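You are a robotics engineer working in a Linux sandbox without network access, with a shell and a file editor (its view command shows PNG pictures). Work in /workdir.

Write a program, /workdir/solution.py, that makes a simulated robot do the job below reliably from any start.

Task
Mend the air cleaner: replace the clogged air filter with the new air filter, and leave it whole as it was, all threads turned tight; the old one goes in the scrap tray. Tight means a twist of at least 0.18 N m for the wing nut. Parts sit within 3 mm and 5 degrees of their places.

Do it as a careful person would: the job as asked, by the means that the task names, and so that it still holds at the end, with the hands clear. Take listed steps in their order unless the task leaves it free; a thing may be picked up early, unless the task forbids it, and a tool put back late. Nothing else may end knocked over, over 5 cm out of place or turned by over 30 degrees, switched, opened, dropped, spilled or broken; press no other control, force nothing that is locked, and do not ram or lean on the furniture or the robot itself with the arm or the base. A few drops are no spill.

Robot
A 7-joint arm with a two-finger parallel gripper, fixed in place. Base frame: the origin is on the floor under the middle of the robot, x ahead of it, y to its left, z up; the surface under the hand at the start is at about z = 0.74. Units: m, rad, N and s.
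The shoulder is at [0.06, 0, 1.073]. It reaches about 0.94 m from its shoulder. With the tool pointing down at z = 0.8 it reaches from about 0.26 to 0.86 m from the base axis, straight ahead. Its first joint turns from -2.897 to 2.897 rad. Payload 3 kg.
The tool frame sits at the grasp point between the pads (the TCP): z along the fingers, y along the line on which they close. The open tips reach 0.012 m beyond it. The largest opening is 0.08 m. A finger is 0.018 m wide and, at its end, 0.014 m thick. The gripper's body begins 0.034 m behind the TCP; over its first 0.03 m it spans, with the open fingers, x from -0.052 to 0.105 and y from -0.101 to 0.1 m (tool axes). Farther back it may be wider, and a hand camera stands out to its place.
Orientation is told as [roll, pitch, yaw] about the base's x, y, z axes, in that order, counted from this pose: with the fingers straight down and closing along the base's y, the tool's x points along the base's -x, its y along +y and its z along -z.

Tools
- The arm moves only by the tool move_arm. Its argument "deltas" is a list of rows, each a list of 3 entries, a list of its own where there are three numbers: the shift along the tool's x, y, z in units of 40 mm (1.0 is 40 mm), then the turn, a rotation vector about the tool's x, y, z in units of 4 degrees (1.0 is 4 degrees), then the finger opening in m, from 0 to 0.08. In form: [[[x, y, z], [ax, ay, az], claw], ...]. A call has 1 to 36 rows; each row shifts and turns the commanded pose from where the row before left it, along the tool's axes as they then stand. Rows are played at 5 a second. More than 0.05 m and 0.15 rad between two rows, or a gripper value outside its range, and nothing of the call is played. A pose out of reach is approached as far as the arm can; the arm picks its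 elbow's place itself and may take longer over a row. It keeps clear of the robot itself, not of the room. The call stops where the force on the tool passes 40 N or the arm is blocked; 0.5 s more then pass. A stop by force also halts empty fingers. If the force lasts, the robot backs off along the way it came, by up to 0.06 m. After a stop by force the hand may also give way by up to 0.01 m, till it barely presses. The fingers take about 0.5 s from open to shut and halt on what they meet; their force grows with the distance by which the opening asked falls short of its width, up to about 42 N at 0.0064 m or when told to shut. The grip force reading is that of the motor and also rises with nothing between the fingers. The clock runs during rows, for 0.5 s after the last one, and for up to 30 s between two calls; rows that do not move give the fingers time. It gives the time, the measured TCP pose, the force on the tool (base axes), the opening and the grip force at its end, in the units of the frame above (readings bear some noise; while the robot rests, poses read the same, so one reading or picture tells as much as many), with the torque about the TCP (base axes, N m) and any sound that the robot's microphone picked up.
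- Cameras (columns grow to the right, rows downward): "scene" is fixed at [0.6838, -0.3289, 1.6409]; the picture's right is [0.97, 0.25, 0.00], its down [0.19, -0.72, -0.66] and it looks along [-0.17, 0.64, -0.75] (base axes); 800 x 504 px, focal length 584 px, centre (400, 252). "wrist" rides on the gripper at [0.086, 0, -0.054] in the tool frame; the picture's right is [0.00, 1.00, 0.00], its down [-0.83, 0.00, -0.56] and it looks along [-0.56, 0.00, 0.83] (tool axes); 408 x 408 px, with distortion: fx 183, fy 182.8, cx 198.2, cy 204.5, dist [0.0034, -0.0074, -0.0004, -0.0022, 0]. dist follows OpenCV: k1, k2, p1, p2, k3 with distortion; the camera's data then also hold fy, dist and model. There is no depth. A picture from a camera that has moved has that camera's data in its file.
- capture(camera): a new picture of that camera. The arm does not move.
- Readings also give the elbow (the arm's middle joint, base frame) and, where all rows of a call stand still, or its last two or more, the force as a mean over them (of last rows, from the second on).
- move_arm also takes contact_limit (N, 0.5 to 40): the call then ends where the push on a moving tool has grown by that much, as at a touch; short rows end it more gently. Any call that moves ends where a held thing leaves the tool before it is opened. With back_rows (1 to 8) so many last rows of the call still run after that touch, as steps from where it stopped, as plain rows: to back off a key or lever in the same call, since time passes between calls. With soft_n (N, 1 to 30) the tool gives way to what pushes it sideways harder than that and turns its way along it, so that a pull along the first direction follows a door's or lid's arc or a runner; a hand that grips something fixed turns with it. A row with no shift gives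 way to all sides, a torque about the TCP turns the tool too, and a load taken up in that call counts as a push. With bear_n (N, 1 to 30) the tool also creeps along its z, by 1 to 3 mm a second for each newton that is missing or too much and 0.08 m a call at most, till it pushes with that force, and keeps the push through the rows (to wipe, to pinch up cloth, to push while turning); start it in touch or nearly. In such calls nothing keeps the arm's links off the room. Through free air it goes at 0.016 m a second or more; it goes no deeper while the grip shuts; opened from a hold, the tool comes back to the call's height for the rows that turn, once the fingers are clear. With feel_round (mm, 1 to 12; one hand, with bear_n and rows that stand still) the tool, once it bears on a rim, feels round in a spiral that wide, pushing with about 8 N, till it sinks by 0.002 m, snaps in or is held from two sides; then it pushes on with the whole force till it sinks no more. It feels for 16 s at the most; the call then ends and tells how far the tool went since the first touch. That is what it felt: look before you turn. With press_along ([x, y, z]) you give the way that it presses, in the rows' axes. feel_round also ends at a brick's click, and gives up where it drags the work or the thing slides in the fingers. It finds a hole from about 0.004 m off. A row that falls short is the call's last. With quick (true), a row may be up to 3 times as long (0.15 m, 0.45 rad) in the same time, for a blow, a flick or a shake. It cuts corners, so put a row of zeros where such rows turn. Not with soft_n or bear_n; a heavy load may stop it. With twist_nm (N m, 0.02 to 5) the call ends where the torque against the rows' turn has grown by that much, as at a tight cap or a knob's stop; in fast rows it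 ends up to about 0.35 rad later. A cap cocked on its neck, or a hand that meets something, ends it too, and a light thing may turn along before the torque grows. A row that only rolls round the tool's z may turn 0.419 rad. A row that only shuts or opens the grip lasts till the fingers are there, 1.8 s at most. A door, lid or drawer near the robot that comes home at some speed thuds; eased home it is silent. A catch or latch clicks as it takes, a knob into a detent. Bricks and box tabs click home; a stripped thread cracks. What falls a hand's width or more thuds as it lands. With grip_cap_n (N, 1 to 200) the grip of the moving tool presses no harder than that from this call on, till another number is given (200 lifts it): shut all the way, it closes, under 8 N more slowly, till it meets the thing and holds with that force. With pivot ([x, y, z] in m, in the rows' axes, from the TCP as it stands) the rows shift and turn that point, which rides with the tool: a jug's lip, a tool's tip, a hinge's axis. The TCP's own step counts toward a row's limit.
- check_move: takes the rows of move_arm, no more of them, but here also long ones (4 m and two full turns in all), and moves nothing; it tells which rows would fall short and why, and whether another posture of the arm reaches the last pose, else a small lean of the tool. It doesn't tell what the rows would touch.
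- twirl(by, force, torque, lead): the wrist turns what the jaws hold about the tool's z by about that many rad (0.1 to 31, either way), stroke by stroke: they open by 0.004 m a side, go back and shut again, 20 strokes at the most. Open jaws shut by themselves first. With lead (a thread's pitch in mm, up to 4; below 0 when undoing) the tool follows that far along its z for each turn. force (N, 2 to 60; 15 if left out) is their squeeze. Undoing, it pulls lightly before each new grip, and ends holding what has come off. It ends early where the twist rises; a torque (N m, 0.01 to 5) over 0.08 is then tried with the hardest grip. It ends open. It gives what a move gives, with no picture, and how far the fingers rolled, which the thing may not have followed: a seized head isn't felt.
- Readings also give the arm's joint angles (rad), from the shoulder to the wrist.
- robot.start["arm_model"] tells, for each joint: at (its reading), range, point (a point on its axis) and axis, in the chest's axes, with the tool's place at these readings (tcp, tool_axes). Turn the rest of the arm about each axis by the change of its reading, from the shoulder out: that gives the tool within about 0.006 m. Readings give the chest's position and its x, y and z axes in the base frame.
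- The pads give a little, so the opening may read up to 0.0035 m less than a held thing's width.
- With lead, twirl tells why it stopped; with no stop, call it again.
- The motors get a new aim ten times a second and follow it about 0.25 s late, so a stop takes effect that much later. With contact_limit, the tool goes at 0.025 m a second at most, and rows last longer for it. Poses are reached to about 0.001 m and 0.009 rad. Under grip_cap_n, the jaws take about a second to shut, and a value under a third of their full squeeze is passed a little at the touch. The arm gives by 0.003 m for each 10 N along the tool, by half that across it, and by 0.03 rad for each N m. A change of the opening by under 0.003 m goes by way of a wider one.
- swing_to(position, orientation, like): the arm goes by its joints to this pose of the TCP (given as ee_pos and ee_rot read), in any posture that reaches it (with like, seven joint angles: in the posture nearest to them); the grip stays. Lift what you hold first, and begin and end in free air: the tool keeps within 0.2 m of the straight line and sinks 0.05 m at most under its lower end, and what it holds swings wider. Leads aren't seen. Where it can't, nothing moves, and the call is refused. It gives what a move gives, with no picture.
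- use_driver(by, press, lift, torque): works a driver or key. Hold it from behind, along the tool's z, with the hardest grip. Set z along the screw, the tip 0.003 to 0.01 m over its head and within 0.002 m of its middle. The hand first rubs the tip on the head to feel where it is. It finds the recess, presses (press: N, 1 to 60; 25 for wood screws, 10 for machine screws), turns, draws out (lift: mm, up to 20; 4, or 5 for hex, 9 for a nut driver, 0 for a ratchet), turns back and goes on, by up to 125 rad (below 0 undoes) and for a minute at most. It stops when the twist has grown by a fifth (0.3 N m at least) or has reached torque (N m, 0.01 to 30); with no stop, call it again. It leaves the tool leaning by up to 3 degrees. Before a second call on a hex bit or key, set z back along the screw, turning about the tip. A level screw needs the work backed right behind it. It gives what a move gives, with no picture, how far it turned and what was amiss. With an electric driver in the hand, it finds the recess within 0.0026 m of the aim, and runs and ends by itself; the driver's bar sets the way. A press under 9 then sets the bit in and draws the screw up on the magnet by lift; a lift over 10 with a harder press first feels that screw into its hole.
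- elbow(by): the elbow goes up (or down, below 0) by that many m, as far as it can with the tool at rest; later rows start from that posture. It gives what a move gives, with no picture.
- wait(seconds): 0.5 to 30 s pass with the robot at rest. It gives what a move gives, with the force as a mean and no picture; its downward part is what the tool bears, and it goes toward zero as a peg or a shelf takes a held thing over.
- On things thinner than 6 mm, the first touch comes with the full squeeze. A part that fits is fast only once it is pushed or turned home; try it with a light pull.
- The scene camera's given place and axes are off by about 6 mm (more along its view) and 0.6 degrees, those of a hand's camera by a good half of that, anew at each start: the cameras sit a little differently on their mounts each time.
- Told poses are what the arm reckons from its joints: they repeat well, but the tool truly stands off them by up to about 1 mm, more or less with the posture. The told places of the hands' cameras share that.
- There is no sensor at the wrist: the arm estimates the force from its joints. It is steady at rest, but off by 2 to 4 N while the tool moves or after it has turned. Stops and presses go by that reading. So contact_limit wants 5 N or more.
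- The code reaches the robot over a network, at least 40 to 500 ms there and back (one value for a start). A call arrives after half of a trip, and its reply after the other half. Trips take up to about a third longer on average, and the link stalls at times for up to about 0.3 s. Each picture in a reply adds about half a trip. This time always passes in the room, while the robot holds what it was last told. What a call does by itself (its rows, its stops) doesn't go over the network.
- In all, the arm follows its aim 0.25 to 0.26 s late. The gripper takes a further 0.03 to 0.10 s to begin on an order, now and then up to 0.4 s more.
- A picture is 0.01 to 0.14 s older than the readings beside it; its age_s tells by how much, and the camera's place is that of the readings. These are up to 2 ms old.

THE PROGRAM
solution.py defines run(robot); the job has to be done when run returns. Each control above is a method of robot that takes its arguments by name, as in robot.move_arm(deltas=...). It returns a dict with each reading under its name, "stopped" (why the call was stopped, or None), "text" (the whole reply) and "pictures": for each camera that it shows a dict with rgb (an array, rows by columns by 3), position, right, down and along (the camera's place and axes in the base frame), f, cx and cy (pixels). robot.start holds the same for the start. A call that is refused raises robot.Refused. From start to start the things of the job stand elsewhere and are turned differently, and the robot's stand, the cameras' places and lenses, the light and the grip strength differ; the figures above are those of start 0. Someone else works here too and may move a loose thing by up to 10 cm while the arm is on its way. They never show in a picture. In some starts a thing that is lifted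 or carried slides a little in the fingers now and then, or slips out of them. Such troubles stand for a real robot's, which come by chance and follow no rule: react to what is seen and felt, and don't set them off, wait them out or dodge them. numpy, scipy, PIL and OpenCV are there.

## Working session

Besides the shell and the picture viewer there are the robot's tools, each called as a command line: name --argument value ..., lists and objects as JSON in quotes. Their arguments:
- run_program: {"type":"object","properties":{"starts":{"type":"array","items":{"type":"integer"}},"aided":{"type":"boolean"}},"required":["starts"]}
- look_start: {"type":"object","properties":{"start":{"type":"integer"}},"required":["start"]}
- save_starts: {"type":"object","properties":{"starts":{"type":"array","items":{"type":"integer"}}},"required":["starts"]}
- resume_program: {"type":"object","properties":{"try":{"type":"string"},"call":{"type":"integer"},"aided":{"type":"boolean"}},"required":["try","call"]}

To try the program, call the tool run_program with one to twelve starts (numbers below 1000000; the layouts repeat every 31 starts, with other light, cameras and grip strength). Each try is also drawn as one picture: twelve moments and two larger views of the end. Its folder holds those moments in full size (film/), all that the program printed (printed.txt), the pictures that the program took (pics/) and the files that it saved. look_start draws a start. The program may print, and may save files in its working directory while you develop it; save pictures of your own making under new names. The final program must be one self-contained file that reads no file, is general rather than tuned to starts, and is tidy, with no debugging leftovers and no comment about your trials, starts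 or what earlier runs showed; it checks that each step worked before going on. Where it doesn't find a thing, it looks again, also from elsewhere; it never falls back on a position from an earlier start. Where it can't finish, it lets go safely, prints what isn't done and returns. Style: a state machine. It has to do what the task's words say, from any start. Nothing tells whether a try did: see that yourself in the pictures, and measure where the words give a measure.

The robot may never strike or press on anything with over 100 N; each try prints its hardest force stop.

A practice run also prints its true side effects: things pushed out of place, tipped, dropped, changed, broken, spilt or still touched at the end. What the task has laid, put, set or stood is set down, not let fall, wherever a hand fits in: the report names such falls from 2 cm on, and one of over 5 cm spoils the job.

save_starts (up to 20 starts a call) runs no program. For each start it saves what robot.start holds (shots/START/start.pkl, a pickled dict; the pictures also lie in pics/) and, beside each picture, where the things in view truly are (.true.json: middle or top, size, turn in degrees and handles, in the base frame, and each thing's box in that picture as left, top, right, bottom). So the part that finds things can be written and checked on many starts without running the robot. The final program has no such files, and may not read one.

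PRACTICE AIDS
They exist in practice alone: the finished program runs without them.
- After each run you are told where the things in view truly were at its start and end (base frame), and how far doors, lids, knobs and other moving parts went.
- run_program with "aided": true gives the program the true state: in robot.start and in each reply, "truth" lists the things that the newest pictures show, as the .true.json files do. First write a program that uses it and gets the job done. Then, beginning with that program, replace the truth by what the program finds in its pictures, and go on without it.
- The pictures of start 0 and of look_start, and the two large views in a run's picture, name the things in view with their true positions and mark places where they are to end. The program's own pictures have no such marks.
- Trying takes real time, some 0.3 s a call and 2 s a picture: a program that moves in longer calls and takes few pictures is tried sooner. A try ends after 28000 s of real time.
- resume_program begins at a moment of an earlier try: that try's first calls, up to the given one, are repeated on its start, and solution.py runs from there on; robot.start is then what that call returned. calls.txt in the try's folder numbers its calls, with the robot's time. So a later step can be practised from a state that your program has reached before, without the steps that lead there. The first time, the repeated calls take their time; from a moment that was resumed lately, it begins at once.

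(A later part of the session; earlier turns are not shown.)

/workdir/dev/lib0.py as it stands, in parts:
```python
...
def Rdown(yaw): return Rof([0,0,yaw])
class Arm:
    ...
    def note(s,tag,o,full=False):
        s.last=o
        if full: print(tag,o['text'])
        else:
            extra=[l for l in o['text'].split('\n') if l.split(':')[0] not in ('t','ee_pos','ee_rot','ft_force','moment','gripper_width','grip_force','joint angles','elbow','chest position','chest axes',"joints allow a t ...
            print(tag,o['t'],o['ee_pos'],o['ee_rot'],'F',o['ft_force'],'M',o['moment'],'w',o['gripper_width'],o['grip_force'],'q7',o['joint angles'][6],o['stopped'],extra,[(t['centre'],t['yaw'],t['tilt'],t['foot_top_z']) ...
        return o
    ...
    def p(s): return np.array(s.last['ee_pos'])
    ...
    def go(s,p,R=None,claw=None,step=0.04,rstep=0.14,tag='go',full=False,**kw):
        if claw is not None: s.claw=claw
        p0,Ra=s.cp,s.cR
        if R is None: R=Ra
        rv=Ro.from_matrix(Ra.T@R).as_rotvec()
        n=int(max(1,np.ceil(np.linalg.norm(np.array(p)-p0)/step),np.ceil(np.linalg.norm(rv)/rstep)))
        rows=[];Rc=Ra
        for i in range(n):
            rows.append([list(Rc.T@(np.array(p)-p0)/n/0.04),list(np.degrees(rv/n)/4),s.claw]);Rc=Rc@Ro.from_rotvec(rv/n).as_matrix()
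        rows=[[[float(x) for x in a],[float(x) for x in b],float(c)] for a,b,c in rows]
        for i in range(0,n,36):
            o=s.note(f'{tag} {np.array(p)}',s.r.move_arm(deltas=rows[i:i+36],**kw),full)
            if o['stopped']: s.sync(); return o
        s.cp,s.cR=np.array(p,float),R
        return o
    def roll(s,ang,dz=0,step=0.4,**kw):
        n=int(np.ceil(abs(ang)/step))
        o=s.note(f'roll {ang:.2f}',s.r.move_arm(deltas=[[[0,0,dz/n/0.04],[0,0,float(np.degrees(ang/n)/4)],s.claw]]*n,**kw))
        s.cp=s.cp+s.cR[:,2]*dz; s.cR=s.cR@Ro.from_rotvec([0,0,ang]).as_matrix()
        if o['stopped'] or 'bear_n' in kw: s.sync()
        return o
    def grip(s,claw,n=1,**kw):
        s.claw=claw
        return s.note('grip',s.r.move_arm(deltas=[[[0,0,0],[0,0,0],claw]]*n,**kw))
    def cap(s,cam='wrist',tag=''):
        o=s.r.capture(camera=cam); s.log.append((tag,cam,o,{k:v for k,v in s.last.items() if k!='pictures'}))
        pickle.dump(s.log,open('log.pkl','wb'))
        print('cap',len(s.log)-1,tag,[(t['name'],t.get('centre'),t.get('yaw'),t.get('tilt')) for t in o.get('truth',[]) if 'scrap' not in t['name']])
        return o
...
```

```bash
cd /workdir; cut -c1-330 runs/005_start0/printed.txt
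```

```text
grip 20.9 [0.5414, 0.276, 0.9068] [0.0, -0.003, -0.78] F [-0.8, -1.5, 2.2] M [0.56, 0.01, -0.08] w 0.0125 38.4 q7 1.312 None ['mean force: [-0.85, -1.47, 2.19]'] [([0.541, 0.276, 0.902], -45.0, 0, [0.892, 0.913])]
roll -3.14 23.1 [0.5417, 0.2761, 0.9074] [0.004, -0.002, 2.363] F [2.7, 0.3, -1.8] M [-1.0, 0.26, 0.11] w 0.0125 39.1 q7 -1.716 None [] [([0.541, 0.276, 0.903], 135.0, 0, [0.892, 0.913])]
go [0.5414 0.276  0.9103] 23.9 [0.5417, 0.2761, 0.9074] [0.004, -0.002, 2.361] F [4.7, 2.1, -9.2] M [-1.08, 0.25, 0.15] w 0.0123 39.2 q7 -1.716 None [] [([0.541, 0.276, 0.903], 135.0, 0, [0.892, 0.913])]
go [0.5414 0.276  0.9073] 24.8 [0.5417, 0.2761, 0.9074] [0.003, -0.004, 2.36] F [1.8, 0.2, -2.8] M [-1.09, 0.29, 0.14] w 0.0123 38.6 q7 -1.716 None [] [([0.541, 0.276, 0.903], 135.0, 0, [0.892, 0.913])]
grip 25.8 [0.5418, 0.2761, 0.9075] [0.003, -0.004, 2.36] F [3.3, 1.6, -2.8] M [-1.14, 0.42, 0.17] w 0.0503 0.1 q7 -1.716 None ['mean force: [2.99, 0.88, -3.54]'] [([0.541, 0.276, 0.903], 135.0, 0, [0.892, 0.913])]
roll 3.14 28.0 [0.541, 0.2763, 0.9075] [0.0, -0.005, -0.79] F [0.1, -2.7, 1.4] M [0.7, 0.02, -0.07] w 0.0503 0.1 q7 1.328 None [] [([0.541, 0.276, 0.903], 135.0, 0, [0.892, 0.913])]
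grip 29.2 [0.5413, 0.2765, 0.9076] [0.0, -0.005, -0.787] F [0.6, -2.2, 1.7] M [0.68, 0.14, -0.09] w 0.0123 42.6 q7 1.325 None ['mean force: [0.1, -1.86, 2.16]'] [([0.541, 0.276, 0.903], 135.0, 0, [0.892, 0.913])]
roll -3.14 31.5 [0.5415, 0.2759, 0.9081] [0.004, -0.003, 2.36] F [2.5, 0.3, -0.4] M [-0.91, 0.2, 0.1] w 0.0123 41.9 q7 -1.731 None [] [([0.541, 0.276, 0.903], -45.0, 0, [0.893, 0.914])]
go [0.5414 0.276  0.9108] 32.3 [0.5415, 0.2758, 0.9081] [0.003, -0.003, 2.356] F [3.8, 1.3, -9.0] M [-0.96, 0.28, 0.15] w 0.0123 41.8 q7 -1.73 None [] [([0.541, 0.276, 0.903], -45.0, 0, [0.893, 0.914])]
go [0.5414 0.276  0.9078] 33.1 [0.5415, 0.2759, 0.9081] [0.003, -0.003, 2.354] F [1.7, 0.0, -1.5] M [-0.94, 0.4, 0.06] w 0.0123 41.6 q7 -1.728 None [] [([0.541, 0.276, 0.903], -45.0, 0, [0.893, 0.914])]
grip 34.2 [0.5416, 0.2759, 0.9082] [0.003, -0.003, 2.354] F [1.7, 0.4, -1.8] M [-0.95, 0.19, 0.1] w 0.0503 0.0 q7 -1.728 None ['mean force: [1.41, 0.49, -2.15]'] [([0.541, 0.276, 0.903], -45.0, 0, [0.893, 0.914])]
roll 3.14 36.4 [0.5414, 0.2762, 0.908] [0.0, -0.002, -0.796] F [1.6, -1.7, 1.7] M [0.55, 0.3, 0.0] w 0.0503 0.1 q7 1.318 None [] [([0.541, 0.276, 0.903], -45.0, 0, [0.893, 0.914])]
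grip 37.6 [0.5413, 0.2761, 0.9078] [0.0, -0.002, -0.784] F [-0.4, -3.2, 0.4] M [0.71, 0.04, 0.0] w 0.0123 42.2 q7 1.307 None ['mean force: [-0.03, -2.68, 0.2]'] [([0.541, 0.276, 0.903], -45.0, 0, [0.893, 0.914])]
roll -3.14 39.9 [0.5412, 0.2762, 0.9084] [0.004, -0.002, 2.36] F [1.1, -0.3, -0.4] M [-0.94, 0.15, 0.15] w 0.0123 41.4 q7 -1.721 None [] [([0.541, 0.276, 0.904], 135.0, 0, [0.893, 0.914])]
go [0.5414 0.276  0.9113] 40.7 [0.5412, 0.2761, 0.9085] [0.003, -0.002, 2.356] F [4.8, 2.0, -9.9] M [-1.12, 0.32, 0.2] w 0.0123 42.7 q7 -1.719 None [] [([0.541, 0.276, 0.904], 135.0, 0, [0.893, 0.914])]
go [0.5414 0.276  0.9083] 41.5 [0.5412, 0.2762, 0.9085] [0.003, -0.002, 2.356] F [1.8, -0.4, -1.3] M [-1.05, 0.34, 0.19] w 0.0123 41.8 q7 -1.717 None [] [([0.541, 0.276, 0.904], 135.0, 0, [0.893, 0.914])]
grip 42.5 [0.5413, 0.2762, 0.9085] [0.003, 0.0, 2.356] F [1.7, 0.3, -1.8] M [-1.05, 0.24, 0.12] w 0.0503 0.0 q7 -1.717 None ['mean force: [2.28, 0.12, -2.08]'] [([0.541, 0.276, 0.904], 135.0, 0, [0.893, 0.914])]
roll 3.14 44.8 [0.5414, 0.2759, 0.9085] [0.0, -0.002, -0.791] F [-1.3, -2.5, 0.7] M [0.62, 0.03, -0.13] w 0.0503 0.1 q7 1.318 None [] [([0.541, 0.276, 0.904], 135.0, 0, [0.893, 0.914])]
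grip 45.8 [0.5417, 0.2762, 0.909] [0.0, -0.002, -0.785] F [0.8, -1.9, 1.1] M [0.7, 0.14, -0.13] w 0.0123 42.6 q7 1.314 None ['mean force: [-0.01, -2.44, 1.56]'] [([0.541, 0.276, 0.904], 135.0, 0, [0.893, 0.914])]
roll -3.14 48.0 [0.5415, 0.276, 0.9096] [0.002, -0.004, 2.36] F [2.5, -0.6, -0.5] M [-0.84, 0.12, 0.1] w 0.0123 42.3 q7 -1.723 None [] [([0.541, 0.276, 0.904], -45.0, 0, [0.894, 0.915])]
go [0.5414 0.276  0.9118] 48.9 [0.5415, 0.276, 0.9097] [0.002, -0.004, 2.356] F [4.6, 1.2, -9.2] M [-0.84, 0.13, 0.13] w 0.0123 42.4 q7 -1.721 None [] [([0.541, 0.276, 0.904], -45.0, 0, [0.894, 0.915])]
go [0.5414 0.276  0.9088] 49.7 [0.5415, 0.276, 0.9097] [0.002, -0.004, 2.356] F [2.9, -0.9, -1.9] M [-0.8, 0.37, 0.12] w 0.0123 42.0 q7 -1.719 None [] [([0.541, 0.276, 0.904], -45.0, 0, [0.894, 0.915])]
grip 50.7 [0.5416, 0.276, 0.9098] [0.002, -0.004, 2.356] F [3.0, -0.9, -1.6] M [-0.79, 0.31, 0.07] w 0.0503 0.1 q7 -1.719 None ['mean force: [3.13, -0.69, -1.98]'] [([0.541, 0.276, 0.904], -45.0, 0, [0.894, 0.915])]
roll 3.14 53.0 [0.5416, 0.2758, 0.9095] [-0.002, -0.005, -0.794] F [0.5, -1.3, 1.5] M [0.58, 0.12, -0.1] w 0.0503 0.0 q7 1.33 None [] [([0.541, 0.276, 0.904], -45.0, 0, [0.894, 0.915])]
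grip 54.0 [0.5414, 0.2761, 0.9095] [-0.002, -0.005, -0.784] F [-0.7, -2.4, 1.9] M [0.55, -0.12, -0.08] w 0.0123 42.4 q7 1.321 None ['mean force: [-0.86, -2.2, 1.45]'] [([0.541, 0.276, 0.904], -45.0, 0, [0.894, 0.915])]
roll -3.14 56.2 [0.5415, 0.276, 0.9101] [0.004, -0.004, 2.362] F [1.8, 0.3, -1.7] M [-0.93, 0.26, 0.08] w 0.0123 42.1 q7 -1.737 None [] [([0.541, 0.276, 0.905], 135.0, 0, [0.894, 0.915])]
go [0.5414 0.276  0.9123] 57.1 [0.5415, 0.276, 0.9101] [0.003, -0.003, 2.358] F [2.1, 1.2, -9.3] M [-1.0, 0.1, 0.13] w 0.0123 42.4 q7 -1.735 None [] [([0.541, 0.276, 0.905], 135.0, 0, [0.894, 0.915])]
go [0.5414 0.276  0.9093] 57.9 [0.5415, 0.276, 0.9101] [0.003, -0.003, 2.358] F [-0.3, 0.2, -2.4] M [-1.04, 0.13, 0.12] w 0.0123 41.9 q7 -1.733 None [] [([0.541, 0.276, 0.905], 135.0, 0, [0.894, 0.915])]
grip 58.9 [0.5419, 0.2762, 0.9102] [0.003, -0.003, 2.358] F [1.6, 0.2, -2.1] M [-1.02, 0.14, 0.06] w 0.0503 0.0 q7 -1.733 None ['mean force: [1.17, 0.52, -2.22]'] [([0.541, 0.276, 0.905], 135.0, 0, [0.894, 0.915])]
roll 3.14 61.2 [0.5415, 0.2767, 0.9105] [-0.003, 0.002, -0.787] F [0.0, -3.3, 0.8] M [0.63, 0.1, -0.04] w 0.0503 0.0 q7 1.311 None [] [([0.541, 0.276, 0.905], 135.0, 0, [0.894, 0.915])]
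grip 62.2 [0.5415, 0.2765, 0.9106] [-0.005, 0.0, -0.785] F [-1.1, -3.6, 1.5] M [0.65, 0.03, -0.15] w 0.0123 41.7 q7 1.309 None ['mean force: [-0.76, -3.45, 1.6]'] [([0.541, 0.276, 0.905], 135.0, 0, [0.894, 0.915])]
roll -3.14 64.4 [0.5416, 0.2759, 0.9111] [0.004, -0.004, 2.363] F [1.1, 0.2, -2.7] M [-0.96, 0.04, 0.13] w 0.0123 41.9 q7 -1.733 None [] [([0.541, 0.276, 0.905], -45.0, 0, [0.895, 0.916])]
go [0.5414 0.276  0.9128] 65.2 [0.5416, 0.2758, 0.9111] [0.004, -0.004, 2.361] F [2.0, 1.2, -9.9] M [-0.98, -0.03, 0.16] w 0.0123 42.1 q7 -1.731 None [] [([0.541, 0.276, 0.905], -45.0, 0, [0.895, 0.916])]
go [0.5414 0.276  0.9098] 66.1 [0.5416, 0.2759, 0.9111] [0.003, -0.004, 2.36] F [0.1, 0.2, -1.8] M [-0.96, 0.06, 0.17] w 0.0123 42.5 q7 -1.731 None [] [([0.541, 0.276, 0.905], -45.0, 0, [0.895, 0.916])]
grip 67.3 [0.5416, 0.2759, 0.9112] [0.003, -0.004, 2.36] F [1.7, 1.3, -3.0] M [-1.08, 0.14, 0.12] w 0.0503 0.2 q7 -1.731 None ['mean force: [1.2, 0.89, -2.84]'] [([0.541, 0.276, 0.905], -45.0, 0, [0.895, 0.916])]
roll 3.14 69.5 [0.541, 0.2759, 0.9116] [-0.002, -0.002, -0.796] F [-0.7, -4.7, 1.9] M [0.9, -0.01, -0.14] w 0.0503 0.0 q7 1.325 None [] [([0.541, 0.276, 0.905], -45.0, 0, [0.895, 0.916])]
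grip 70.6 [0.5415, 0.2761, 0.9111] [-0.002, -0.002, -0.784] F [-1.8, -2.1, 1.2] M [0.62, -0.2, 0.01] w 0.0123 41.8 q7 1.312 None ['mean force: [-1.26, -2.21, 1.55]'] [([0.541, 0.276, 0.905], -45.0, 0, [0.895, 0.916])]
roll -3.14 72.8 [0.5418, 0.2758, 0.9118] [0.002, -0.002, 2.36] F [2.8, 0.4, -2.4] M [-1.07, 0.24, 0.16] w 0.0123 42.2 q7 -1.724 None [] [([0.541, 0.276, 0.906], 135.0, 0, [0.895, 0.916])]
go [0.5414 0.276  0.9133] 73.6 [0.5418, 0.2758, 0.9118] [0.002, -0.002, 2.36] F [3.9, 1.3, -9.9] M [-1.0, 0.16, 0.14] w 0.0123 42.2 q7 -1.724 None [] [([0.541, 0.276, 0.906], 135.0, 0, [0.895, 0.916])]
go [0.5414 0.276  0.9103] 74.5 [0.5418, 0.2758, 0.9118] [0.002, -0.002, 2.36] F [1.3, 0.0, -1.6] M [-1.03, 0.28, 0.18] w 0.0123 41.5 q7 -1.724 None [] [([0.541, 0.276, 0.906], 135.0, 0, [0.895, 0.916])]
grip 75.5 [0.541, 0.2757, 0.9124] [0.002, -0.002, 2.36] F [2.1, -0.8, -2.6] M [-0.79, 0.23, 0.12] w 0.0503 0.0 q7 -1.724 None ['mean force: [2.25, -0.12, -2.38]'] [([0.541, 0.276, 0.906], 135.0, 0, [0.895, 0.916])]
roll 3.14 77.7 [0.5411, 0.2761, 0.9125] [0.0, -0.005, -0.794] F [-1.7, -1.7, 1.6] M [0.48, 0.07, -0.05] w 0.0503 0.1 q7 1.33 None [] [([0.541, 0.276, 0.906], 135.0, 0, [0.895, 0.916])]
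grip 79.0 [0.5413, 0.2761, 0.9125] [0.0, -0.005, -0.784] F [0.7, -1.0, 1.5] M [0.62, -0.15, -0.01] w 0.0123 42.0 q7 1.319 None ['mean force: [0.21, -1.86, 1.75]'] [([0.541, 0.276, 0.906], 135.0, 0, [0.895, 0.916])]
roll -3.14 81.2 [0.5414, 0.276, 0.9125] [0.003, -0.002, 2.36] F [2.3, -0.6, -2.7] M [-0.87, 0.2, 0.15] w 0.0123 42.1 q7 -1.738 None [] [([0.541, 0.276, 0.906], -45.0, 0, [0.896, 0.917])]
go [0.5414 0.276  0.9138] 82.0 [0.5414, 0.276, 0.9125] [0.003, -0.004, 2.358] F [3.5, 0.6, -11.1] M [-0.97, 0.11, 0.17] w 0.0123 41.6 q7 -1.737 None [] [([0.541, 0.276, 0.906], -45.0, 0, [0.896, 0.917])]
go [0.5414 0.276  0.9108] 82.9 [0.5414, 0.276, 0.9125] [0.003, -0.002, 2.358] F [1.1, -0.6, -3.8] M [-0.97, 0.18, 0.12] w 0.0123 41.9 q7 -1.737 None [] [([0.541, 0.276, 0.906], -45.0, 0, [0.896, 0.917])]
grip 83.9 [0.5415, 0.276, 0.9126] [0.003, -0.002, 2.358] F [2.5, -0.3, -2.9] M [-1.01, 0.24, 0.14] w 0.0503 0.1 q7 -1.737 None ['mean force: [1.75, -0.15, -3.23]'] [([0.541, 0.276, 0.906], -45.0, 0, [0.896, 0.917])]
roll 3.14 86.1 [0.5414, 0.2758, 0.9127] [-0.005, 0.0, -0.791] F [-1.4, -4.0, 1.3] M [0.82, 0.14, 0.02] w 0.0503 0.0 q7 1.314 None [] [([0.541, 0.276, 0.906], -45.0, 0, [0.896, 0.917])]
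grip 87.3 [0.5414, 0.276, 0.9128] [-0.005, 0.0, -0.785] F [-0.5, -2.0, 1.6] M [0.72, 0.01, -0.05] w 0.012 41.6 q7 1.309 None ['mean force: [-0.85, -2.87, 1.1]'] [([0.541, 0.276, 0.906], -45.0, 0, [0.896, 0.917])]
roll -3.14 89.6 [0.5414, 0.2762, 0.9139] [0.0, -0.003, 2.365] F [2.3, 1.9, -2.6] M [-1.24, 0.31, 0.05] w 0.012 42.4 q7 -1.738 None [] [([0.541, 0.276, 0.907], 136.0, 0, [0.896, 0.917])]
go [0.5414 0.276  0.9143] 90.4 [0.5414, 0.2762, 0.9139] [0.002, -0.004, 2.361] F [4.4, 3.1, -10.3] M [-1.24, 0.25, 0.09] w 0.012 41.9 q7 -1.737 None [] [([0.541, 0.276, 0.907], 136.0, 0, [0.896, 0.917])]
go [0.5414 0.276  0.9113] 91.2 [0.5414, 0.2762, 0.9139] [0.002, -0.004, 2.361] F [1.8, 1.6, -3.0] M [-1.24, 0.33, 0.06] w 0.012 41.3 q7 -1.737 None [] [([0.541, 0.276, 0.907], 136.0, 0, [0.896, 0.917])]
grip 92.3 [0.5414, 0.2762, 0.9139] [0.002, -0.004, 2.361] F [1.9, -1.5, -1.1] M [-0.79, 0.24, 0.06] w 0.05 0.1 q7 -1.737 None ['mean force: [1.93, -0.28, -1.3]'] [([0.541, 0.276, 0.907], 136.0, 0, [0.896, 0.917])]
roll 3.14 94.5 [0.5413, 0.2766, 0.9138] [-0.002, -0.005, -0.794] F [-0.7, -1.8, 2.3] M [0.73, 0.15, 0.03] w 0.05 0.1 q7 1.326 None [] [([0.541, 0.276, 0.907], 136.0, 0, [0.896, 0.917])]
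grip 95.5 [0.5412, 0.2764, 0.9138] [-0.002, -0.005, -0.787] F [-1.4, -2.5, 2.5] M [0.72, -0.08, -0.01] w 0.012 42.6 q7 1.321 None ['mean force: [-1.57, -2.68, 2.18]'] [([0.541, 0.276, 0.907], 135.0, 0, [0.896, 0.917])]
roll -3.14 98.0 [0.5418, 0.2758, 0.9144] [0.004, -0.004, 2.36] F [2.7, -0.4, -1.9] M [-0.91, 0.36, 0.19] w 0.012 41.8 q7 -1.731 None [] [([0.541, 0.276, 0.907], -45.0, 0, [0.897, 0.918])]
go [0.5414 0.276  0.9148] 98.8 [0.5418, 0.2758, 0.9144] [0.004, -0.004, 2.358] F [4.0, -0.1, -10.7] M [-0.87, 0.29, 0.19] w 0.012 41.8 q7 -1.731 None [] [([0.541, 0.276, 0.907], -45.0, 0, [0.897, 0.918])]
go [0.5414 0.276  0.9118] 99.6 [0.5418, 0.2758, 0.9144] [0.004, -0.004, 2.358] F [1.3, -1.3, -2.5] M [-0.89, 0.29, 0.18] w 0.012 42.5 q7 -1.73 None [] [([0.541, 0.276, 0.907], -45.0, 0, [0.897, 0.918])]
grip 100.7 [0.5419, 0.2758, 0.9144] [0.004, -0.004, 2.358] F [1.0, -0.7, -4.3] M [-0.83, 0.24, 0.08] w 0.05 0.1 q7 -1.73 None ['mean force: [1.17, -0.39, -3.61]'] [([0.541, 0.276, 0.907], -45.0, 0, [0.897, 0.918])]
roll 3.14 102.9 [0.5416, 0.2759, 0.9145] [-0.003, 0.001, -0.789] F [-0.3, -2.7, 0.7] M [0.66, 0.01, -0.09] w 0.05 0.1 q7 1.318 None [] [([0.541, 0.276, 0.907], -45.0, 0, [0.897, 0.918])]
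grip 103.9 [0.5418, 0.2758, 0.9146] [-0.003, 0.002, -0.786] F [1.4, -2.1, 1.5] M [0.59, 0.1, -0.18] w 0.012 42.0 q7 1.316 None ['mean force: [1.41, -2.49, 1.81]'] [([0.541, 0.276, 0.907], -45.0, 0, [0.897, 0.918])]
roll -3.14 106.2 [0.5412, 0.2763, 0.9153] [0.0, -0.002, 2.358] F [2.2, -0.4, -2.4] M [-1.05, 0.43, 0.14] w 0.012 42.0 q7 -1.724 None [] [([0.541, 0.276, 0.908], 135.0, 0, [0.897, 0.918])]
go [0.5414 0.276  0.9153] 107.0 [0.5412, 0.2763, 0.9153] [0.0, -0.002, 2.356] F [3.8, 0.4, -10.8] M [-1.01, 0.32, 0.15] w 0.012 41.6 q7 -1.723 None [] [([0.541, 0.276, 0.908], 135.0, 0, [0.897, 0.918])]
go [0.5414 0.276  0.9123] 107.8 [0.5412, 0.2763, 0.9153] [0.0, -0.002, 2.356] F [1.8, -0.9, -2.2] M [-1.01, 0.45, 0.13] w 0.012 41.8 q7 -1.723 None [] [([0.541, 0.276, 0.908], 135.0, 0, [0.897, 0.918])]
grip 108.8 [0.5413, 0.2763, 0.9154] [0.0, -0.002, 2.356] F [3.0, -0.1, -2.5] M [-1.0, 0.48, 0.11] w 0.05 0.1 q7 -1.723 None ['mean force: [2.25, -0.32, -2.83]'] [([0.541, 0.276, 0.908], 135.0, 0, [0.897, 0.918])]
roll 3.14 111.1 [0.5414, 0.2758, 0.9152] [-0.003, -0.003, -0.792] F [-1.1, -2.4, 2.2] M [0.72, 0.01, -0.04] w 0.05 0.1 q7 1.328 None [] [([0.541, 0.276, 0.908], 135.0, 0, [0.897, 0.918])]
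grip 112.1 [0.5415, 0.2761, 0.9153] [-0.002, -0.003, -0.787] F [-1.1, -2.3, 2.0] M [0.55, -0.21, -0.14] w 0.012 41.9 q7 1.325 None ['mean force: [-0.53, -2.65, 2.2]'] [([0.541, 0.276, 0.908], 135.0, 0, [0.897, 0.918])]
roll -3.14 114.3 [0.5414, 0.2761, 0.9156] [0.002, -0.002, 2.363] F [1.3, 0.3, -2.8] M [-0.97, 0.2, 0.21] w 0.012 42.0 q7 -1.744 None [] [([0.541, 0.276, 0.908], -44.0, 0, [0.898, 0.919])]
go [0.5414 0.276  0.9158] 115.2 [0.5414, 0.2761, 0.9156] [0.002, -0.002, 2.36] F [2.5, 1.4, -9.9] M [-0.9, 0.18, 0.19] w 0.012 41.6 q7 -1.742 None [] [([0.541, 0.276, 0.908], -45.0, 0, [0.898, 0.919])]
go [0.5414 0.276  0.9128] 116.0 [0.5414, 0.2761, 0.9156] [0.002, -0.002, 2.36] F [-0.2, 1.0, -1.3] M [-0.97, 0.25, 0.2] w 0.012 42.2 q7 -1.742 None [] [([0.541, 0.276, 0.908], -45.0, 0, [0.898, 0.919])]
grip 117.0 [0.5415, 0.2761, 0.9157] [0.002, -0.002, 2.36] F [2.1, 0.9, -2.9] M [-0.94, 0.34, 0.15] w 0.05 0.0 q7 -1.742 None ['mean force: [1.13, 1.04, -2.48]'] [([0.541, 0.276, 0.908], -44.0, 0, [0.898, 0.919])]
roll 3.14 119.2 [0.5415, 0.2757, 0.9157] [-0.002, -0.004, -0.789] F [-0.8, -2.8, 0.8] M [0.72, -0.08, -0.02] w 0.05 0.1 q7 1.318 None [] [([0.541, 0.276, 0.908], -44.0, 0, [0.898, 0.919])]
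grip 120.3 [0.5415, 0.2761, 0.9158] [-0.002, -0.003, -0.784] F [0.0, -3.0, 1.1] M [0.78, -0.07, -0.1] w 0.012 42.0 q7 1.312 None ['mean force: [-0.35, -3.5, 1.12]'] [([0.541, 0.276, 0.908], -44.0, 0, [0.898, 0.919])]
roll -3.14 122.5 [0.5413, 0.2766, 0.9161] [0.0, 0.003, 2.356] F [1.1, -0.3, -3.3] M [-0.95, 0.1, 0.14] w 0.012 42.0 q7 -1.724 None [] [([0.541, 0.277, 0.909], 135.0, 1, [0.898, 0.919])]
go [0.5414 0.276  0.9163] 123.3 [0.5411, 0.2766, 0.9198] [0.0, 0.003, 2.356] F [0.9, 0.4, -3.1] M [-1.07, 0.07, 0.23] w 0.012 42.1 q7 -1.728 None [] [([0.541, 0.277, 0.912], 135.0, 1, [0.901, 0.923])]
cap 0  [('new air filter', [0.418, 0.479, 0.766], -134.0, 0), ('air cleaner cover', [0.541, 0.276, 0.853], -45.0, 0), ('wing nut', [0.541, 0.277, 0.912], 135.0, 1)]
go [0.5412 0.276  0.93  ] 124.8 [0.5409, 0.2763, 0.9336] [0.0, 0.003, 2.356] F [1.3, 1.2, -2.2] M [-0.11, 0.19, -0.14] w 0.012 42.0 q7 -1.74 None [] [([0.541, 0.277, 0.926], 135.0, 1, [0.915, 0.937])]
cap 1  [('new air filter', [0.418, 0.479, 0.766], -134.0, 0), ('air cleaner cover', [0.541, 0.276, 0.853], -45.0, 0), ('wing nut', [0.541, 0.277, 0.926], 135.0, 1)]
cap 2  [('new air filter', [0.418, 0.479, 0.766], -134.0, 0), ('air cleaner cover', [0.541, 0.276, 0.853], -45.0, 0), ('wing nut', [0.54, 0.277, 0.926], 135.0, 1)]
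go [0.5412 0.276  0.95  ] 128.2 [0.5413, 0.2759, 0.9545] [-0.002, 0.003, 0.783] F [1.3, -2.3, 0.7] M [0.88, 0.19, -0.23] w 0.012 42.5 q7 -0.216 None [] [([0.541, 0.276, 0.947], 45.0, 0, [0.936, 0.957])]
cap 3  [('new air filter', [0.418, 0.479, 0.766], -134.0, 0), ('air cleaner cover', [0.541, 0.276, 0.853], -45.0, 0), ('wing nut', [0.541, 0.276, 0.946], 45.0, 0)]
go [0.4846 0.1063 0.95  ] 130.1 [0.4836, 0.1062, 0.954] [0.005, 0.0, 0.778] F [0.0, -1.0, 1.4] M [0.77, 0.04, -0.21] w 0.012 41.7 q7 -0.562 None [] [([0.483, 0.106, 0.946], 45.0, 0, [0.936, 0.957])]
go [0.4846 0.1063 0.77  ] 131.7 [0.4836, 0.1066, 0.7748] [0.005, 0.0, 0.778] F [-0.6, -2.7, 0.2] M [0.96, 0.05, -0.21] w 0.012 41.7 q7 -0.452 None [] [([0.483, 0.107, 0.768], 45.0, 0, [0.757, 0.778])]
cap 4  [('new air filter', [0.418, 0.479, 0.766], -134.0, 0), ('air cleaner cover', [0.541, 0.276, 0.853], -45.0, 0), ('wing nut', [0.483, 0.107, 0.768], 45.0, 0)]
go [0.4846 0.1063 0.75  ] 134.8 [0.4833, 0.107, 0.7576] [0.005, 0.002, 0.778] F [-1.2, 0.6, 1.7] M [-0.09, 0.0, -0.02] w 0.012 42.2 q7 -0.442 stopped in row 11: the force on the tool changed by as much as was asked; the commanded pose now lies on the row's line, as far along as the tool got ["stopped in row 11: the force on the 
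grip 136.0 [0.4833, 0.1069, 0.7576] [0.005, 0.002, 0.778] F [-0.6, 0.5, 1.3] M [-0.05, 0.07, -0.06] w 0.012 41.9 q7 -0.442 None ['mean force: [-0.64, 0.46, 1.31]'] [([0.483, 0.107, 0.751], 45.0, 0, [0.74, 0.761])]
cap 5  [('air cleaner cover', [0.541, 0.276, 0.853], -45.0, 0), ('wing nut', [0.483, 0.107, 0.751], 45.0, 0)]
grip 137.2 [0.4833, 0.107, 0.7576] [0.005, 0.002, 0.778] F [-1.1, 0.8, 1.4] M [-0.08, 0.05, -0.01] w 0.04 0.2 q7 -0.442 None ['mean force: [-0.89, 0.54, 1.11]'] [([0.483, 0.107, 0.75], 45.0, 0, [0.74, 0.761])]
cap 6  [('air cleaner cover', [0.541, 0.276, 0.853], -45.0, 0), ('wing nut', [0.483, 0.107, 0.75], 45.0, 0)]
go [0.4846 0.1063 0.8   ] 138.4 [0.4841, 0.1058, 0.8002] [0.005, 0.0, 0.778] F [-0.6, 2.1, -1.4] M [-0.24, 0.01, 0.03] w 0.04 0.1 q7 -0.471 None [] [([0.483, 0.107, 0.75], 45.0, 0, [0.74, 0.761])]
cap 7  [('new air filter', [0.418, 0.479, 0.766], -134.0, 0), ('air cleaner cover', [0.541, 0.276, 0.853], -45.0, 0), ('wing nut', [0.483, 0.107, 0.75], 45.0, 0)]
go [0.4846 0.1063 0.95  ] 140.1 [0.4839, 0.106, 0.9506] [0.005, -0.002, 0.78] F [-0.4, 1.0, 0.7] M [-0.04, -0.05, -0.02] w 0.08 0.0 q7 -0.567 None [] [([0.483, 0.107, 0.75], 45.0, 0, [0.74, 0.761])]
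cap 8  [('new air filter', [0.418, 0.479, 0.766], -134.0, 0), ('air cleaner cover', [0.541, 0.276, 0.853], -45.0, 0), ('wing nut', [0.483, 0.107, 0.75], 45.0, 0)]
cap 9  [('new air filter', [0.418, 0.479, 0.766], -134.0, 0), ('air cleaner cover', [0.541, 0.276, 0.853], -45.0, 0), ('wing nut', [0.483, 0.107, 0.75], 45.0, 0)]
go [0.5412 0.276  0.93  ] 142.1 [0.5398, 0.2763, 0.9296] [0.003, 0.005, 0.778] F [0.7, 2.0, -0.7] M [-0.31, -0.01, 0.07] w 0.08 0.1 q7 -0.197 None [] [([0.541, 0.276, 0.853], -45.0, 0, [0.815, 0.892])]
cap 10  [('new air filter', [0.418, 0.479, 0.766], -134.0, 0), ('air cleaner cover', [0.541, 0.276, 0.853], -45.0, 0), ('wing nut', [0.483, 0.107, 0.75], 45.0, 0)]
go [0.5412 0.276  0.89  ] 144.5 [0.5402, 0.2767, 0.8903] [0.005, 0.002, 0.779] F [-1.0, -1.0, 0.3] M [0.06, -0.04, -0.07] w 0.08 0.0 q7 -0.175 None [] [([0.541, 0.276, 0.853], -45.0, 0, [0.815, 0.892])]
cap 11  [('new air filter', [0.418, 0.479, 0.766], -134.0, 0), ('air cleaner cover', [0.541, 0.276, 0.853], -45.0, 0), ('wing nut', [0.483, 0.107, 0.75], 45.0, 0)]
grip 147.1 [0.5402, 0.2767, 0.89] [0.003, 0.0, 0.779] F [-0.9, -0.7, 0.9] M [0.24, -0.14, 0.0] w 0.0455 24.7 q7 -0.175 None ['mean force: [-0.19, -0.12, 0.88]'] [([0.54, 0.277, 0.854], -45.0, 0, [0.815, 0.892])]
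grip 148.4 [0.5402, 0.2767, 0.89] [0.003, 0.0, 0.779] F [-0.8, 0.0, 0.4] M [0.16, -0.11, 0.0] w 0.0455 25.1 q7 -0.175 None ['mean force: [-0.84, -0.32, 0.7]'] [([0.54, 0.277, 0.854], -45.0, 0, [0.815, 0.892])]
cap 12  [('new air filter', [0.418, 0.479, 0.766], -134.0, 0), ('air cleaner cover', [0.54, 0.277, 0.854], -45.0, 0), ('wing nut', [0.483, 0.107, 0.75], 45.0, 0)]
go [0.5412 0.276  0.99  ] 151.2 [0.5399, 0.2758, 0.9896] [0.005, 0.0, 0.78] F [-1.8, 0.1, -1.3] M [0.01, -0.29, -0.04] w 0.0455 25.1 q7 -0.232 None [] [([0.54, 0.277, 0.953], -45.0, 0, [0.914, 0.991])]
cap 13  [('new air filter', [0.418, 0.479, 0.766], -134.0, 0), ('air cleaner cover', [0.54, 0.277, 0.953], -45.0, 0), ('wing nut', [0.483, 0.107, 0.75], 45.0, 0), ('clogged air filter', [0.541, 0.276, 0.841], -45.0, 0)]
cap 14  [('new air filter', [0.418, 0.479, 0.766], -134.0, 0), ('air cleaner cover', [0.54, 0.277, 0.953], -45.0, 0), ('wing nut', [0.483, 0.107, 0.75], 45.0, 0), ('clogged air filter', [0.541, 0.276, 0.841], -45.0, 0)]
go [0.3715 0.2194 0.99  ] 153.4 [0.3705, 0.2191, 0.9892] [0.005, 0.001, 0.78] F [0.0, -0.1, 1.0] M [-0.01, 0.01, 0.1] w 0.0455 26.1 q7 -0.297 None [] [([0.371, 0.219, 0.952], -45.0, 0, [0.914, 0.991])]
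cap 15  [('new air filter', [0.418, 0.479, 0.766], -134.0, 0), ('air cleaner cover', [0.371, 0.219, 0.952], -45.0, 0), ('wing nut', [0.483, 0.107, 0.75], 45.0, 0), ('clogged air filter', [0.541, 0.276, 0.841], -45.0, 0)]
cap 16  [('new air filter', [0.418, 0.479, 0.766], -134.0, 0), ('air cleaner cover', [0.371, 0.219, 0.952], -45.0, 0), ('wing nut', [0.483, 0.107, 0.75], 45.0, 0), ('clogged air filter', [0.541, 0.276, 0.841], -45.0, 0)]
go [0.3715 0.2194 0.83  ] 155.4 [0.3713, 0.2198, 0.8301] [0.003, 0.0, 0.78] F [-0.6, -0.9, -0.5] M [0.23, -0.11, -0.05] w 0.0455 25.3 q7 -0.11 None [] [([0.371, 0.22, 0.794], -45.0, 0, [0.755, 0.832])]
go [0.3715 0.2194 0.805 ] 158.1 [0.3718, 0.2188, 0.8147] [0.003, 0.0, 0.779] F [-0.4, 1.7, 0.5] M [-0.46, 0.06, 0.1] w 0.0455 25.1 q7 -0.052 stopped in row 10: the force on the tool changed by as much as was asked; the commanded pose now lies on the row's line, as far along as the tool got ["stopped in row 10: the force on the t
grip 159.4 [0.3717, 0.2188, 0.8147] [0.003, 0.0, 0.779] F [-0.7, 2.2, 0.1] M [-0.51, -0.01, 0.11] w 0.0455 24.8 q7 -0.052 None ['mean force: [-0.61, 2.32, 0.11]'] [([0.371, 0.219, 0.779], -45.0, 0, [0.74, 0.817])]
grip 160.4 [0.3717, 0.2189, 0.8147] [0.003, 0.0, 0.779] F [-1.4, 2.1, 0.4] M [-0.48, -0.15, 0.12] w 0.08 0.0 q7 -0.052 None ['mean force: [-1.07, 2.2, 0.32]'] [([0.371, 0.219, 0.778], -45.0, 0, [0.74, 0.817])]
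cap 17  [('new air filter', [0.418, 0.479, 0.766], -134.0, 0), ('air cleaner cover', [0.371, 0.219, 0.778], -45.0, 0), ('wing nut', [0.483, 0.107, 0.75], 45.0, 0), ('clogged air filter', [0.541, 0.276, 0.841], -45.0, 0)]
go [0.3715 0.2194 0.87  ] 161.6 [0.3711, 0.2194, 0.8705] [0.005, 0.0, 0.779] F [1.2, 0.6, 0.2] M [-0.09, 0.11, 0.01] w 0.08 0.0 q7 -0.225 None [] [([0.371, 0.219, 0.778], -45.0, 0, [0.74, 0.817])]
cap 18  [('new air filter', [0.418, 0.479, 0.766], -134.0, 0), ('air cleaner cover', [0.371, 0.219, 0.778], -45.0, 0), ('wing nut', [0.483, 0.107, 0.75], 45.0, 0), ('clogged air filter', [0.541, 0.276, 0.841], -45.0, 0)]
go [0.3715 0.2194 0.97  ] 163.1 [0.3706, 0.2196, 0.97] [0.005, 0.0, 0.78] F [-0.5, -0.3, 1.2] M [-0.18, -0.03, -0.17] w 0.08 0.2 q7 -0.3 None [] [([0.371, 0.219, 0.778], -45.0, 0, [0.74, 0.817])]
cap 19  [('new air filter', [0.418, 0.479, 0.766], -134.0, 0), ('air cleaner cover', [0.371, 0.219, 0.778], -45.0, 0), ('wing nut', [0.483, 0.107, 0.75], 45.0, 0), ('clogged air filter', [0.541, 0.276, 0.841], -45.0, 0)]
go [0.5412 0.276  0.97  ] 165.1 [0.5409, 0.2766, 0.9689] [0.005, 0.002, 0.778] F [-0.1, 1.2, 2.6] M [-0.34, 0.04, -0.01] w 0.08 0.0 q7 -0.216 None [] [([0.371, 0.219, 0.778], -45.0, 0, [0.74, 0.817])]
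cap 20  [('new air filter', [0.418, 0.479, 0.766], -134.0, 0), ('air cleaner cover', [0.371, 0.219, 0.778], -45.0, 0), ('wing nut', [0.483, 0.107, 0.75], 45.0, 0), ('clogged air filter', [0.541, 0.276, 0.841], -45.0, 0)]
go [0.5412 0.276  0.92  ] 166.3 [0.5414, 0.277, 0.9192] [0.005, 0.0, 0.778] F [0.5, 0.6, 3.7] M [-0.41, 0.21, 0.0] w 0.08 0.1 q7 -0.185 None [] [([0.371, 0.219, 0.778], -45.0, 0, [0.74, 0.817])]
cap 21  [('new air filter', [0.418, 0.479, 0.766], -134.0, 0), ('air cleaner cover', [0.371, 0.219, 0.778], -45.0, 0), ('wing nut', [0.483, 0.107, 0.75], 45.0, 0), ('clogged air filter', [0.541, 0.276, 0.841], -45.0, 0)]
cap 22  [('new air filter', [0.418, 0.479, 0.766], -134.0, 0), ('air cleaner cover', [0.371, 0.219, 0.778], -45.0, 0), ('wing nut', [0.483, 0.107, 0.75], 45.0, 0), ('clogged air filter', [0.541, 0.276, 0.841], -45.0, 0)]
[{'name': 'new air filter', 'centre': [0.418, 0.479, 0.766], 'size': [0.056, 0.056, 0.052], 'yaw': -134.0, 'tilt': 0, 'foot_top_z': [0.74, 0.792]}, {'name': 'air cleaner cover', 'centre': [0.371, 0.219, 0.778], 'size': [0.076, 0.074, 0.077], 'yaw': -45.0, 'tilt': 0, 'foot_top_z': [0.74, 0.817]}, {'name': 'wing nut', 'centre': [0
```

```bash
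cd /workdir; cat > dev/lm.py <<'E'
import sys,pickle
from PIL import Image,ImageDraw
# lm.py log out scale cols idx...
L=pickle.load(open(sys.argv[1],'rb'));out,sc,cols=sys.argv[2],float(sys.argv[3]),int(sys.argv[4])
ims=[]
for k in sys.argv[5:]:
    tag,cam,o,_=L[int(k)]
    i=Image.fromarray(o['pictures'][cam]['rgb'])
    if cam=='scene': i=i.crop((200,80,608,488))
    i=i.resize((int(i.width*sc),int(i.height*sc)),Image.BICUBIC)
    ImageDraw.Draw(i).text((3,3),k+' '+tag,fill=(255,255,0))
    ims.append(i)
w=max(i.width for i in ims);h=max(i.height for i in ims)
M=Image.new('RGB',(w*cols,h*((len(ims)+cols-1)//cols)))
for k,i in enumerate(ims): M.paste(i,(k%cols*w,k//cols*h))
M.save(out)
E
python3 dev/lm.py runs/005_start0/log.pkl dev/a.png 1.2 4 1 3 6 7 8 10 12 13 15 18 21 22; grep -o "stopped in row 11.*" runs/005_start0/printed.txt
```

```text
stopped in row 11: the force on the tool changed by as much as was asked; the commanded pose now lies on the row's line, as far along as the tool got ["stopped in row 11: the force on the tool changed by as much as was asked; the commanded pose now lies on the row's line, as far along as the tool got"] [([0.483, 0.107, 0.751], 45.0, 0, [0.74, 0.761])]
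```

View /workdir/dev/a.png

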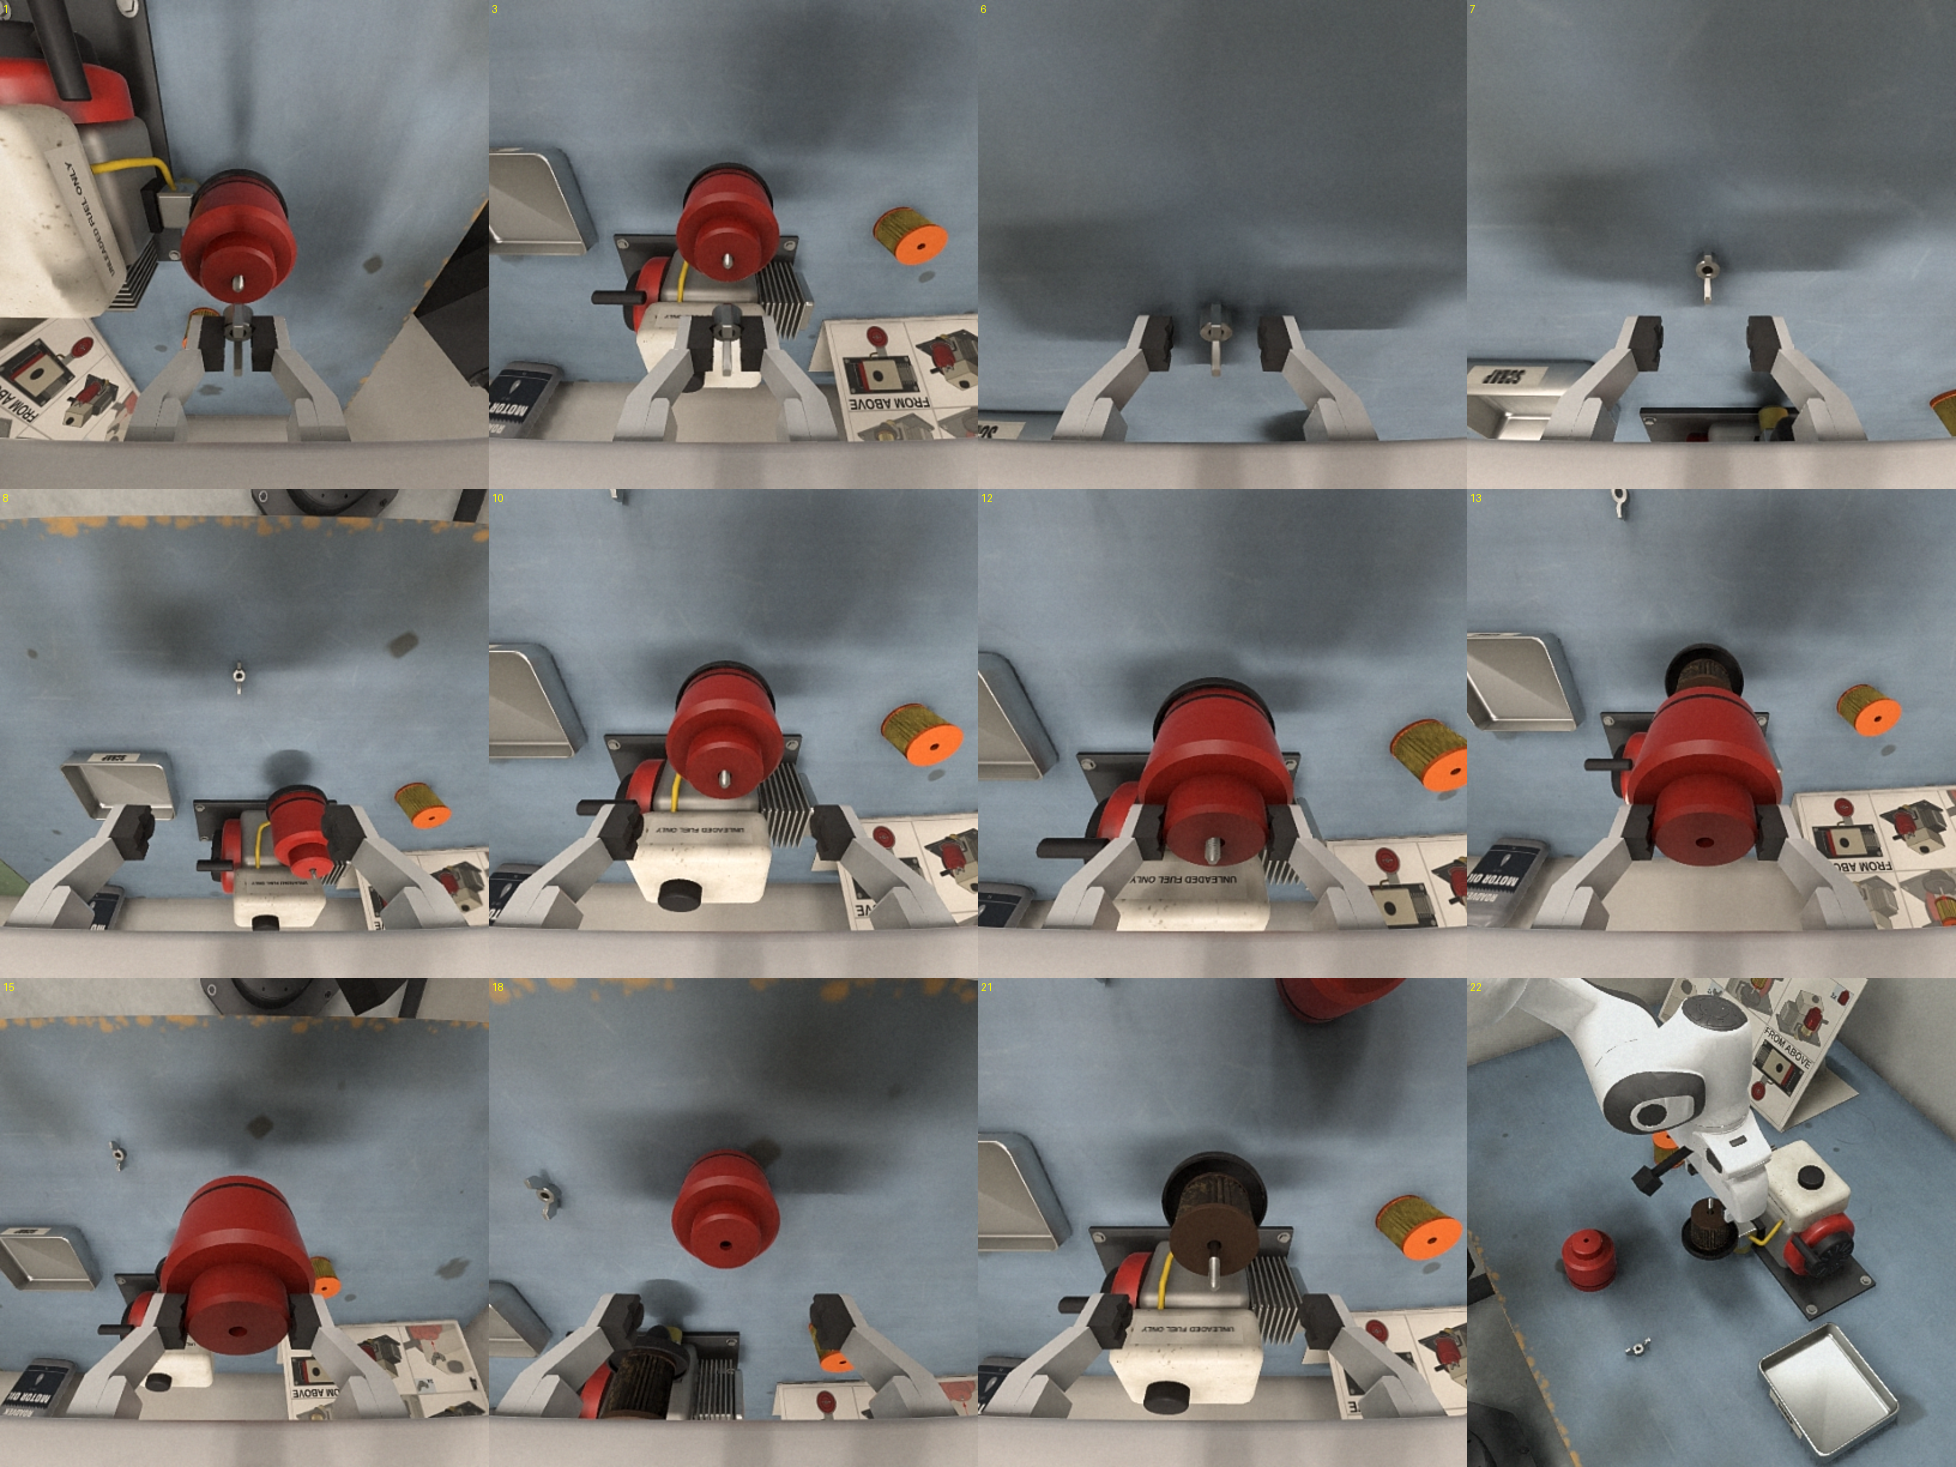

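```bash
cd /workdir; python3 - <<'E'
s=open('dev/lib0.py').read()
s=s.replace("p0,Ra=s.cp,s.cR","p0,Ra=s.p,s.R")
s=s.replace("    def grip(","    def fine(s,p,R=None,tol=0.0003):\n        R=s.R if R is None else R\n        for i in range(5):\n            s.go(p,R)\n            if np.linalg.norm(s.p-p)<tol: break\n    def grip(")
s=s.replace("o['stopped'],extra,","[e[:260] for e in extra],").replace("print('cap',len(s.log)-1,tag,","print('cap',len(s.log)-1,tag) or (")
open('dev/lib0.py','w').write(s)
E
tail -3 runs/005_start0/calls.txt; cat dev/lib0.py > solution.py; cat >> solution.py <<'E'
def run(robot):
    a=Arm(robot); a.claw=0.08
    c=np.array([0.5413,0.2761]); yaw=np.radians(-45); R=Rdown(yaw+np.pi/2)
    E=Ro.from_euler('z',yaw).as_matrix()[:2,:2]
    a.watch='clogged air filter'; a.cap('scene')
    a.fine([*c,0.88],R)
    a.go([*c,0.855],R,step=0.002,contact_limit=5); a.cap()
    a.go(a.p+[0,0,0.002],R)
    a.grip(0,grip_cap_n=20); a.grip(0,3); a.cap()
    a.go([*c,0.98],R,step=0.01); a.cap()
    t=[0.742,0.11]
    a.go([*t,0.98],R); a.cap(); a.go([*t,0.81],R); a.cap()
    a.go([*t,0.785],R,step=0.002,contact_limit=5); a.grip(0.08); a.cap()
    a.go([*t,0.86],R); a.cap(); a.go([*t,0.98],R); a.cap(); a.cap('scene')
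    a.go([*c,0.98],R); a.cap(); a.go([*c,0.92],R); a.cap(); a.go([*c,0.98],R)
    f=[0.418,0.479]; a.watch='new air filter'
    a.go([*f,0.98],R); a.go([*f,0.85],R); a.cap(); a.fine([*f,0.81],R); a.cap()
    a.go([*f,0.794],R,step=0.005); a.cap(); a.grip(0); a.cap()
    a.go([*f,0.98],R); a.go([*c,0.98],R); a.fine([*c,0.96],R); a.cap(); a.cap('scene')
    o=a.go([*c,0.86],R,step=0.004,contact_limit=5); a.cap()
    if a.p[2]>0.875: return
    a.grip(0.08); a.go([*c,0.92],R); a.cap(); a.go([*c,0.97],R)
    k=[0.3715,0.2192]; a.watch='air cleaner cover'
    a.go([*k,0.97],R); a.fine([*k,0.83],R); a.cap(); a.go([*k,0.814],R,step=0.005); a.grip(0,grip_cap_n=30); a.cap()
    a.go([*k,0.99],R); a.go([*c,0.99],R); a.fine([*c,0.985],R); 
    a.go([*c,0.88],R,step=0.004,contact_limit=5); a.cap()
    if a.p[2]>0.894: return
    a.grip(0.08); a.go([*c,0.95],R); a.cap()
    n=[0.4833,0.107]; a.watch='wing nut'
    a.go([*n,0.95],R,claw=0.04); a.fine([*n,0.78],R); a.cap(); a.go([*n,0.7545],R,step=0.005); a.grip(0,grip_cap_n=200); a.cap()
    a.go([*n,0.95],R); a.go([*c,0.95],Rdown(yaw+np.pi)); R=Rdown(yaw+np.pi); a.fine([*c,0.92],R); a.cap()
    a.go([*c,0.905],R,step=0.002,contact_limit=5); a.cap()
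    for i in range(16):
        o=a.roll(np.pi,0.0005,step=0.2,twist_nm=0.3,**({'bear_n':4} if i<2 else {}))
        if o['stopped']: break
        if i<2:
            a.go(a.p+[0,0,0.003]); a.go(a.p-[0,0,0.003])
        a.grip(0.05); a.roll(-np.pi); a.grip(0)
    a.grip(0,4); a.cap()
E
```

```text
137 166.3 s move_arm
138 166.4 s capture
139 166.6 s capture
```

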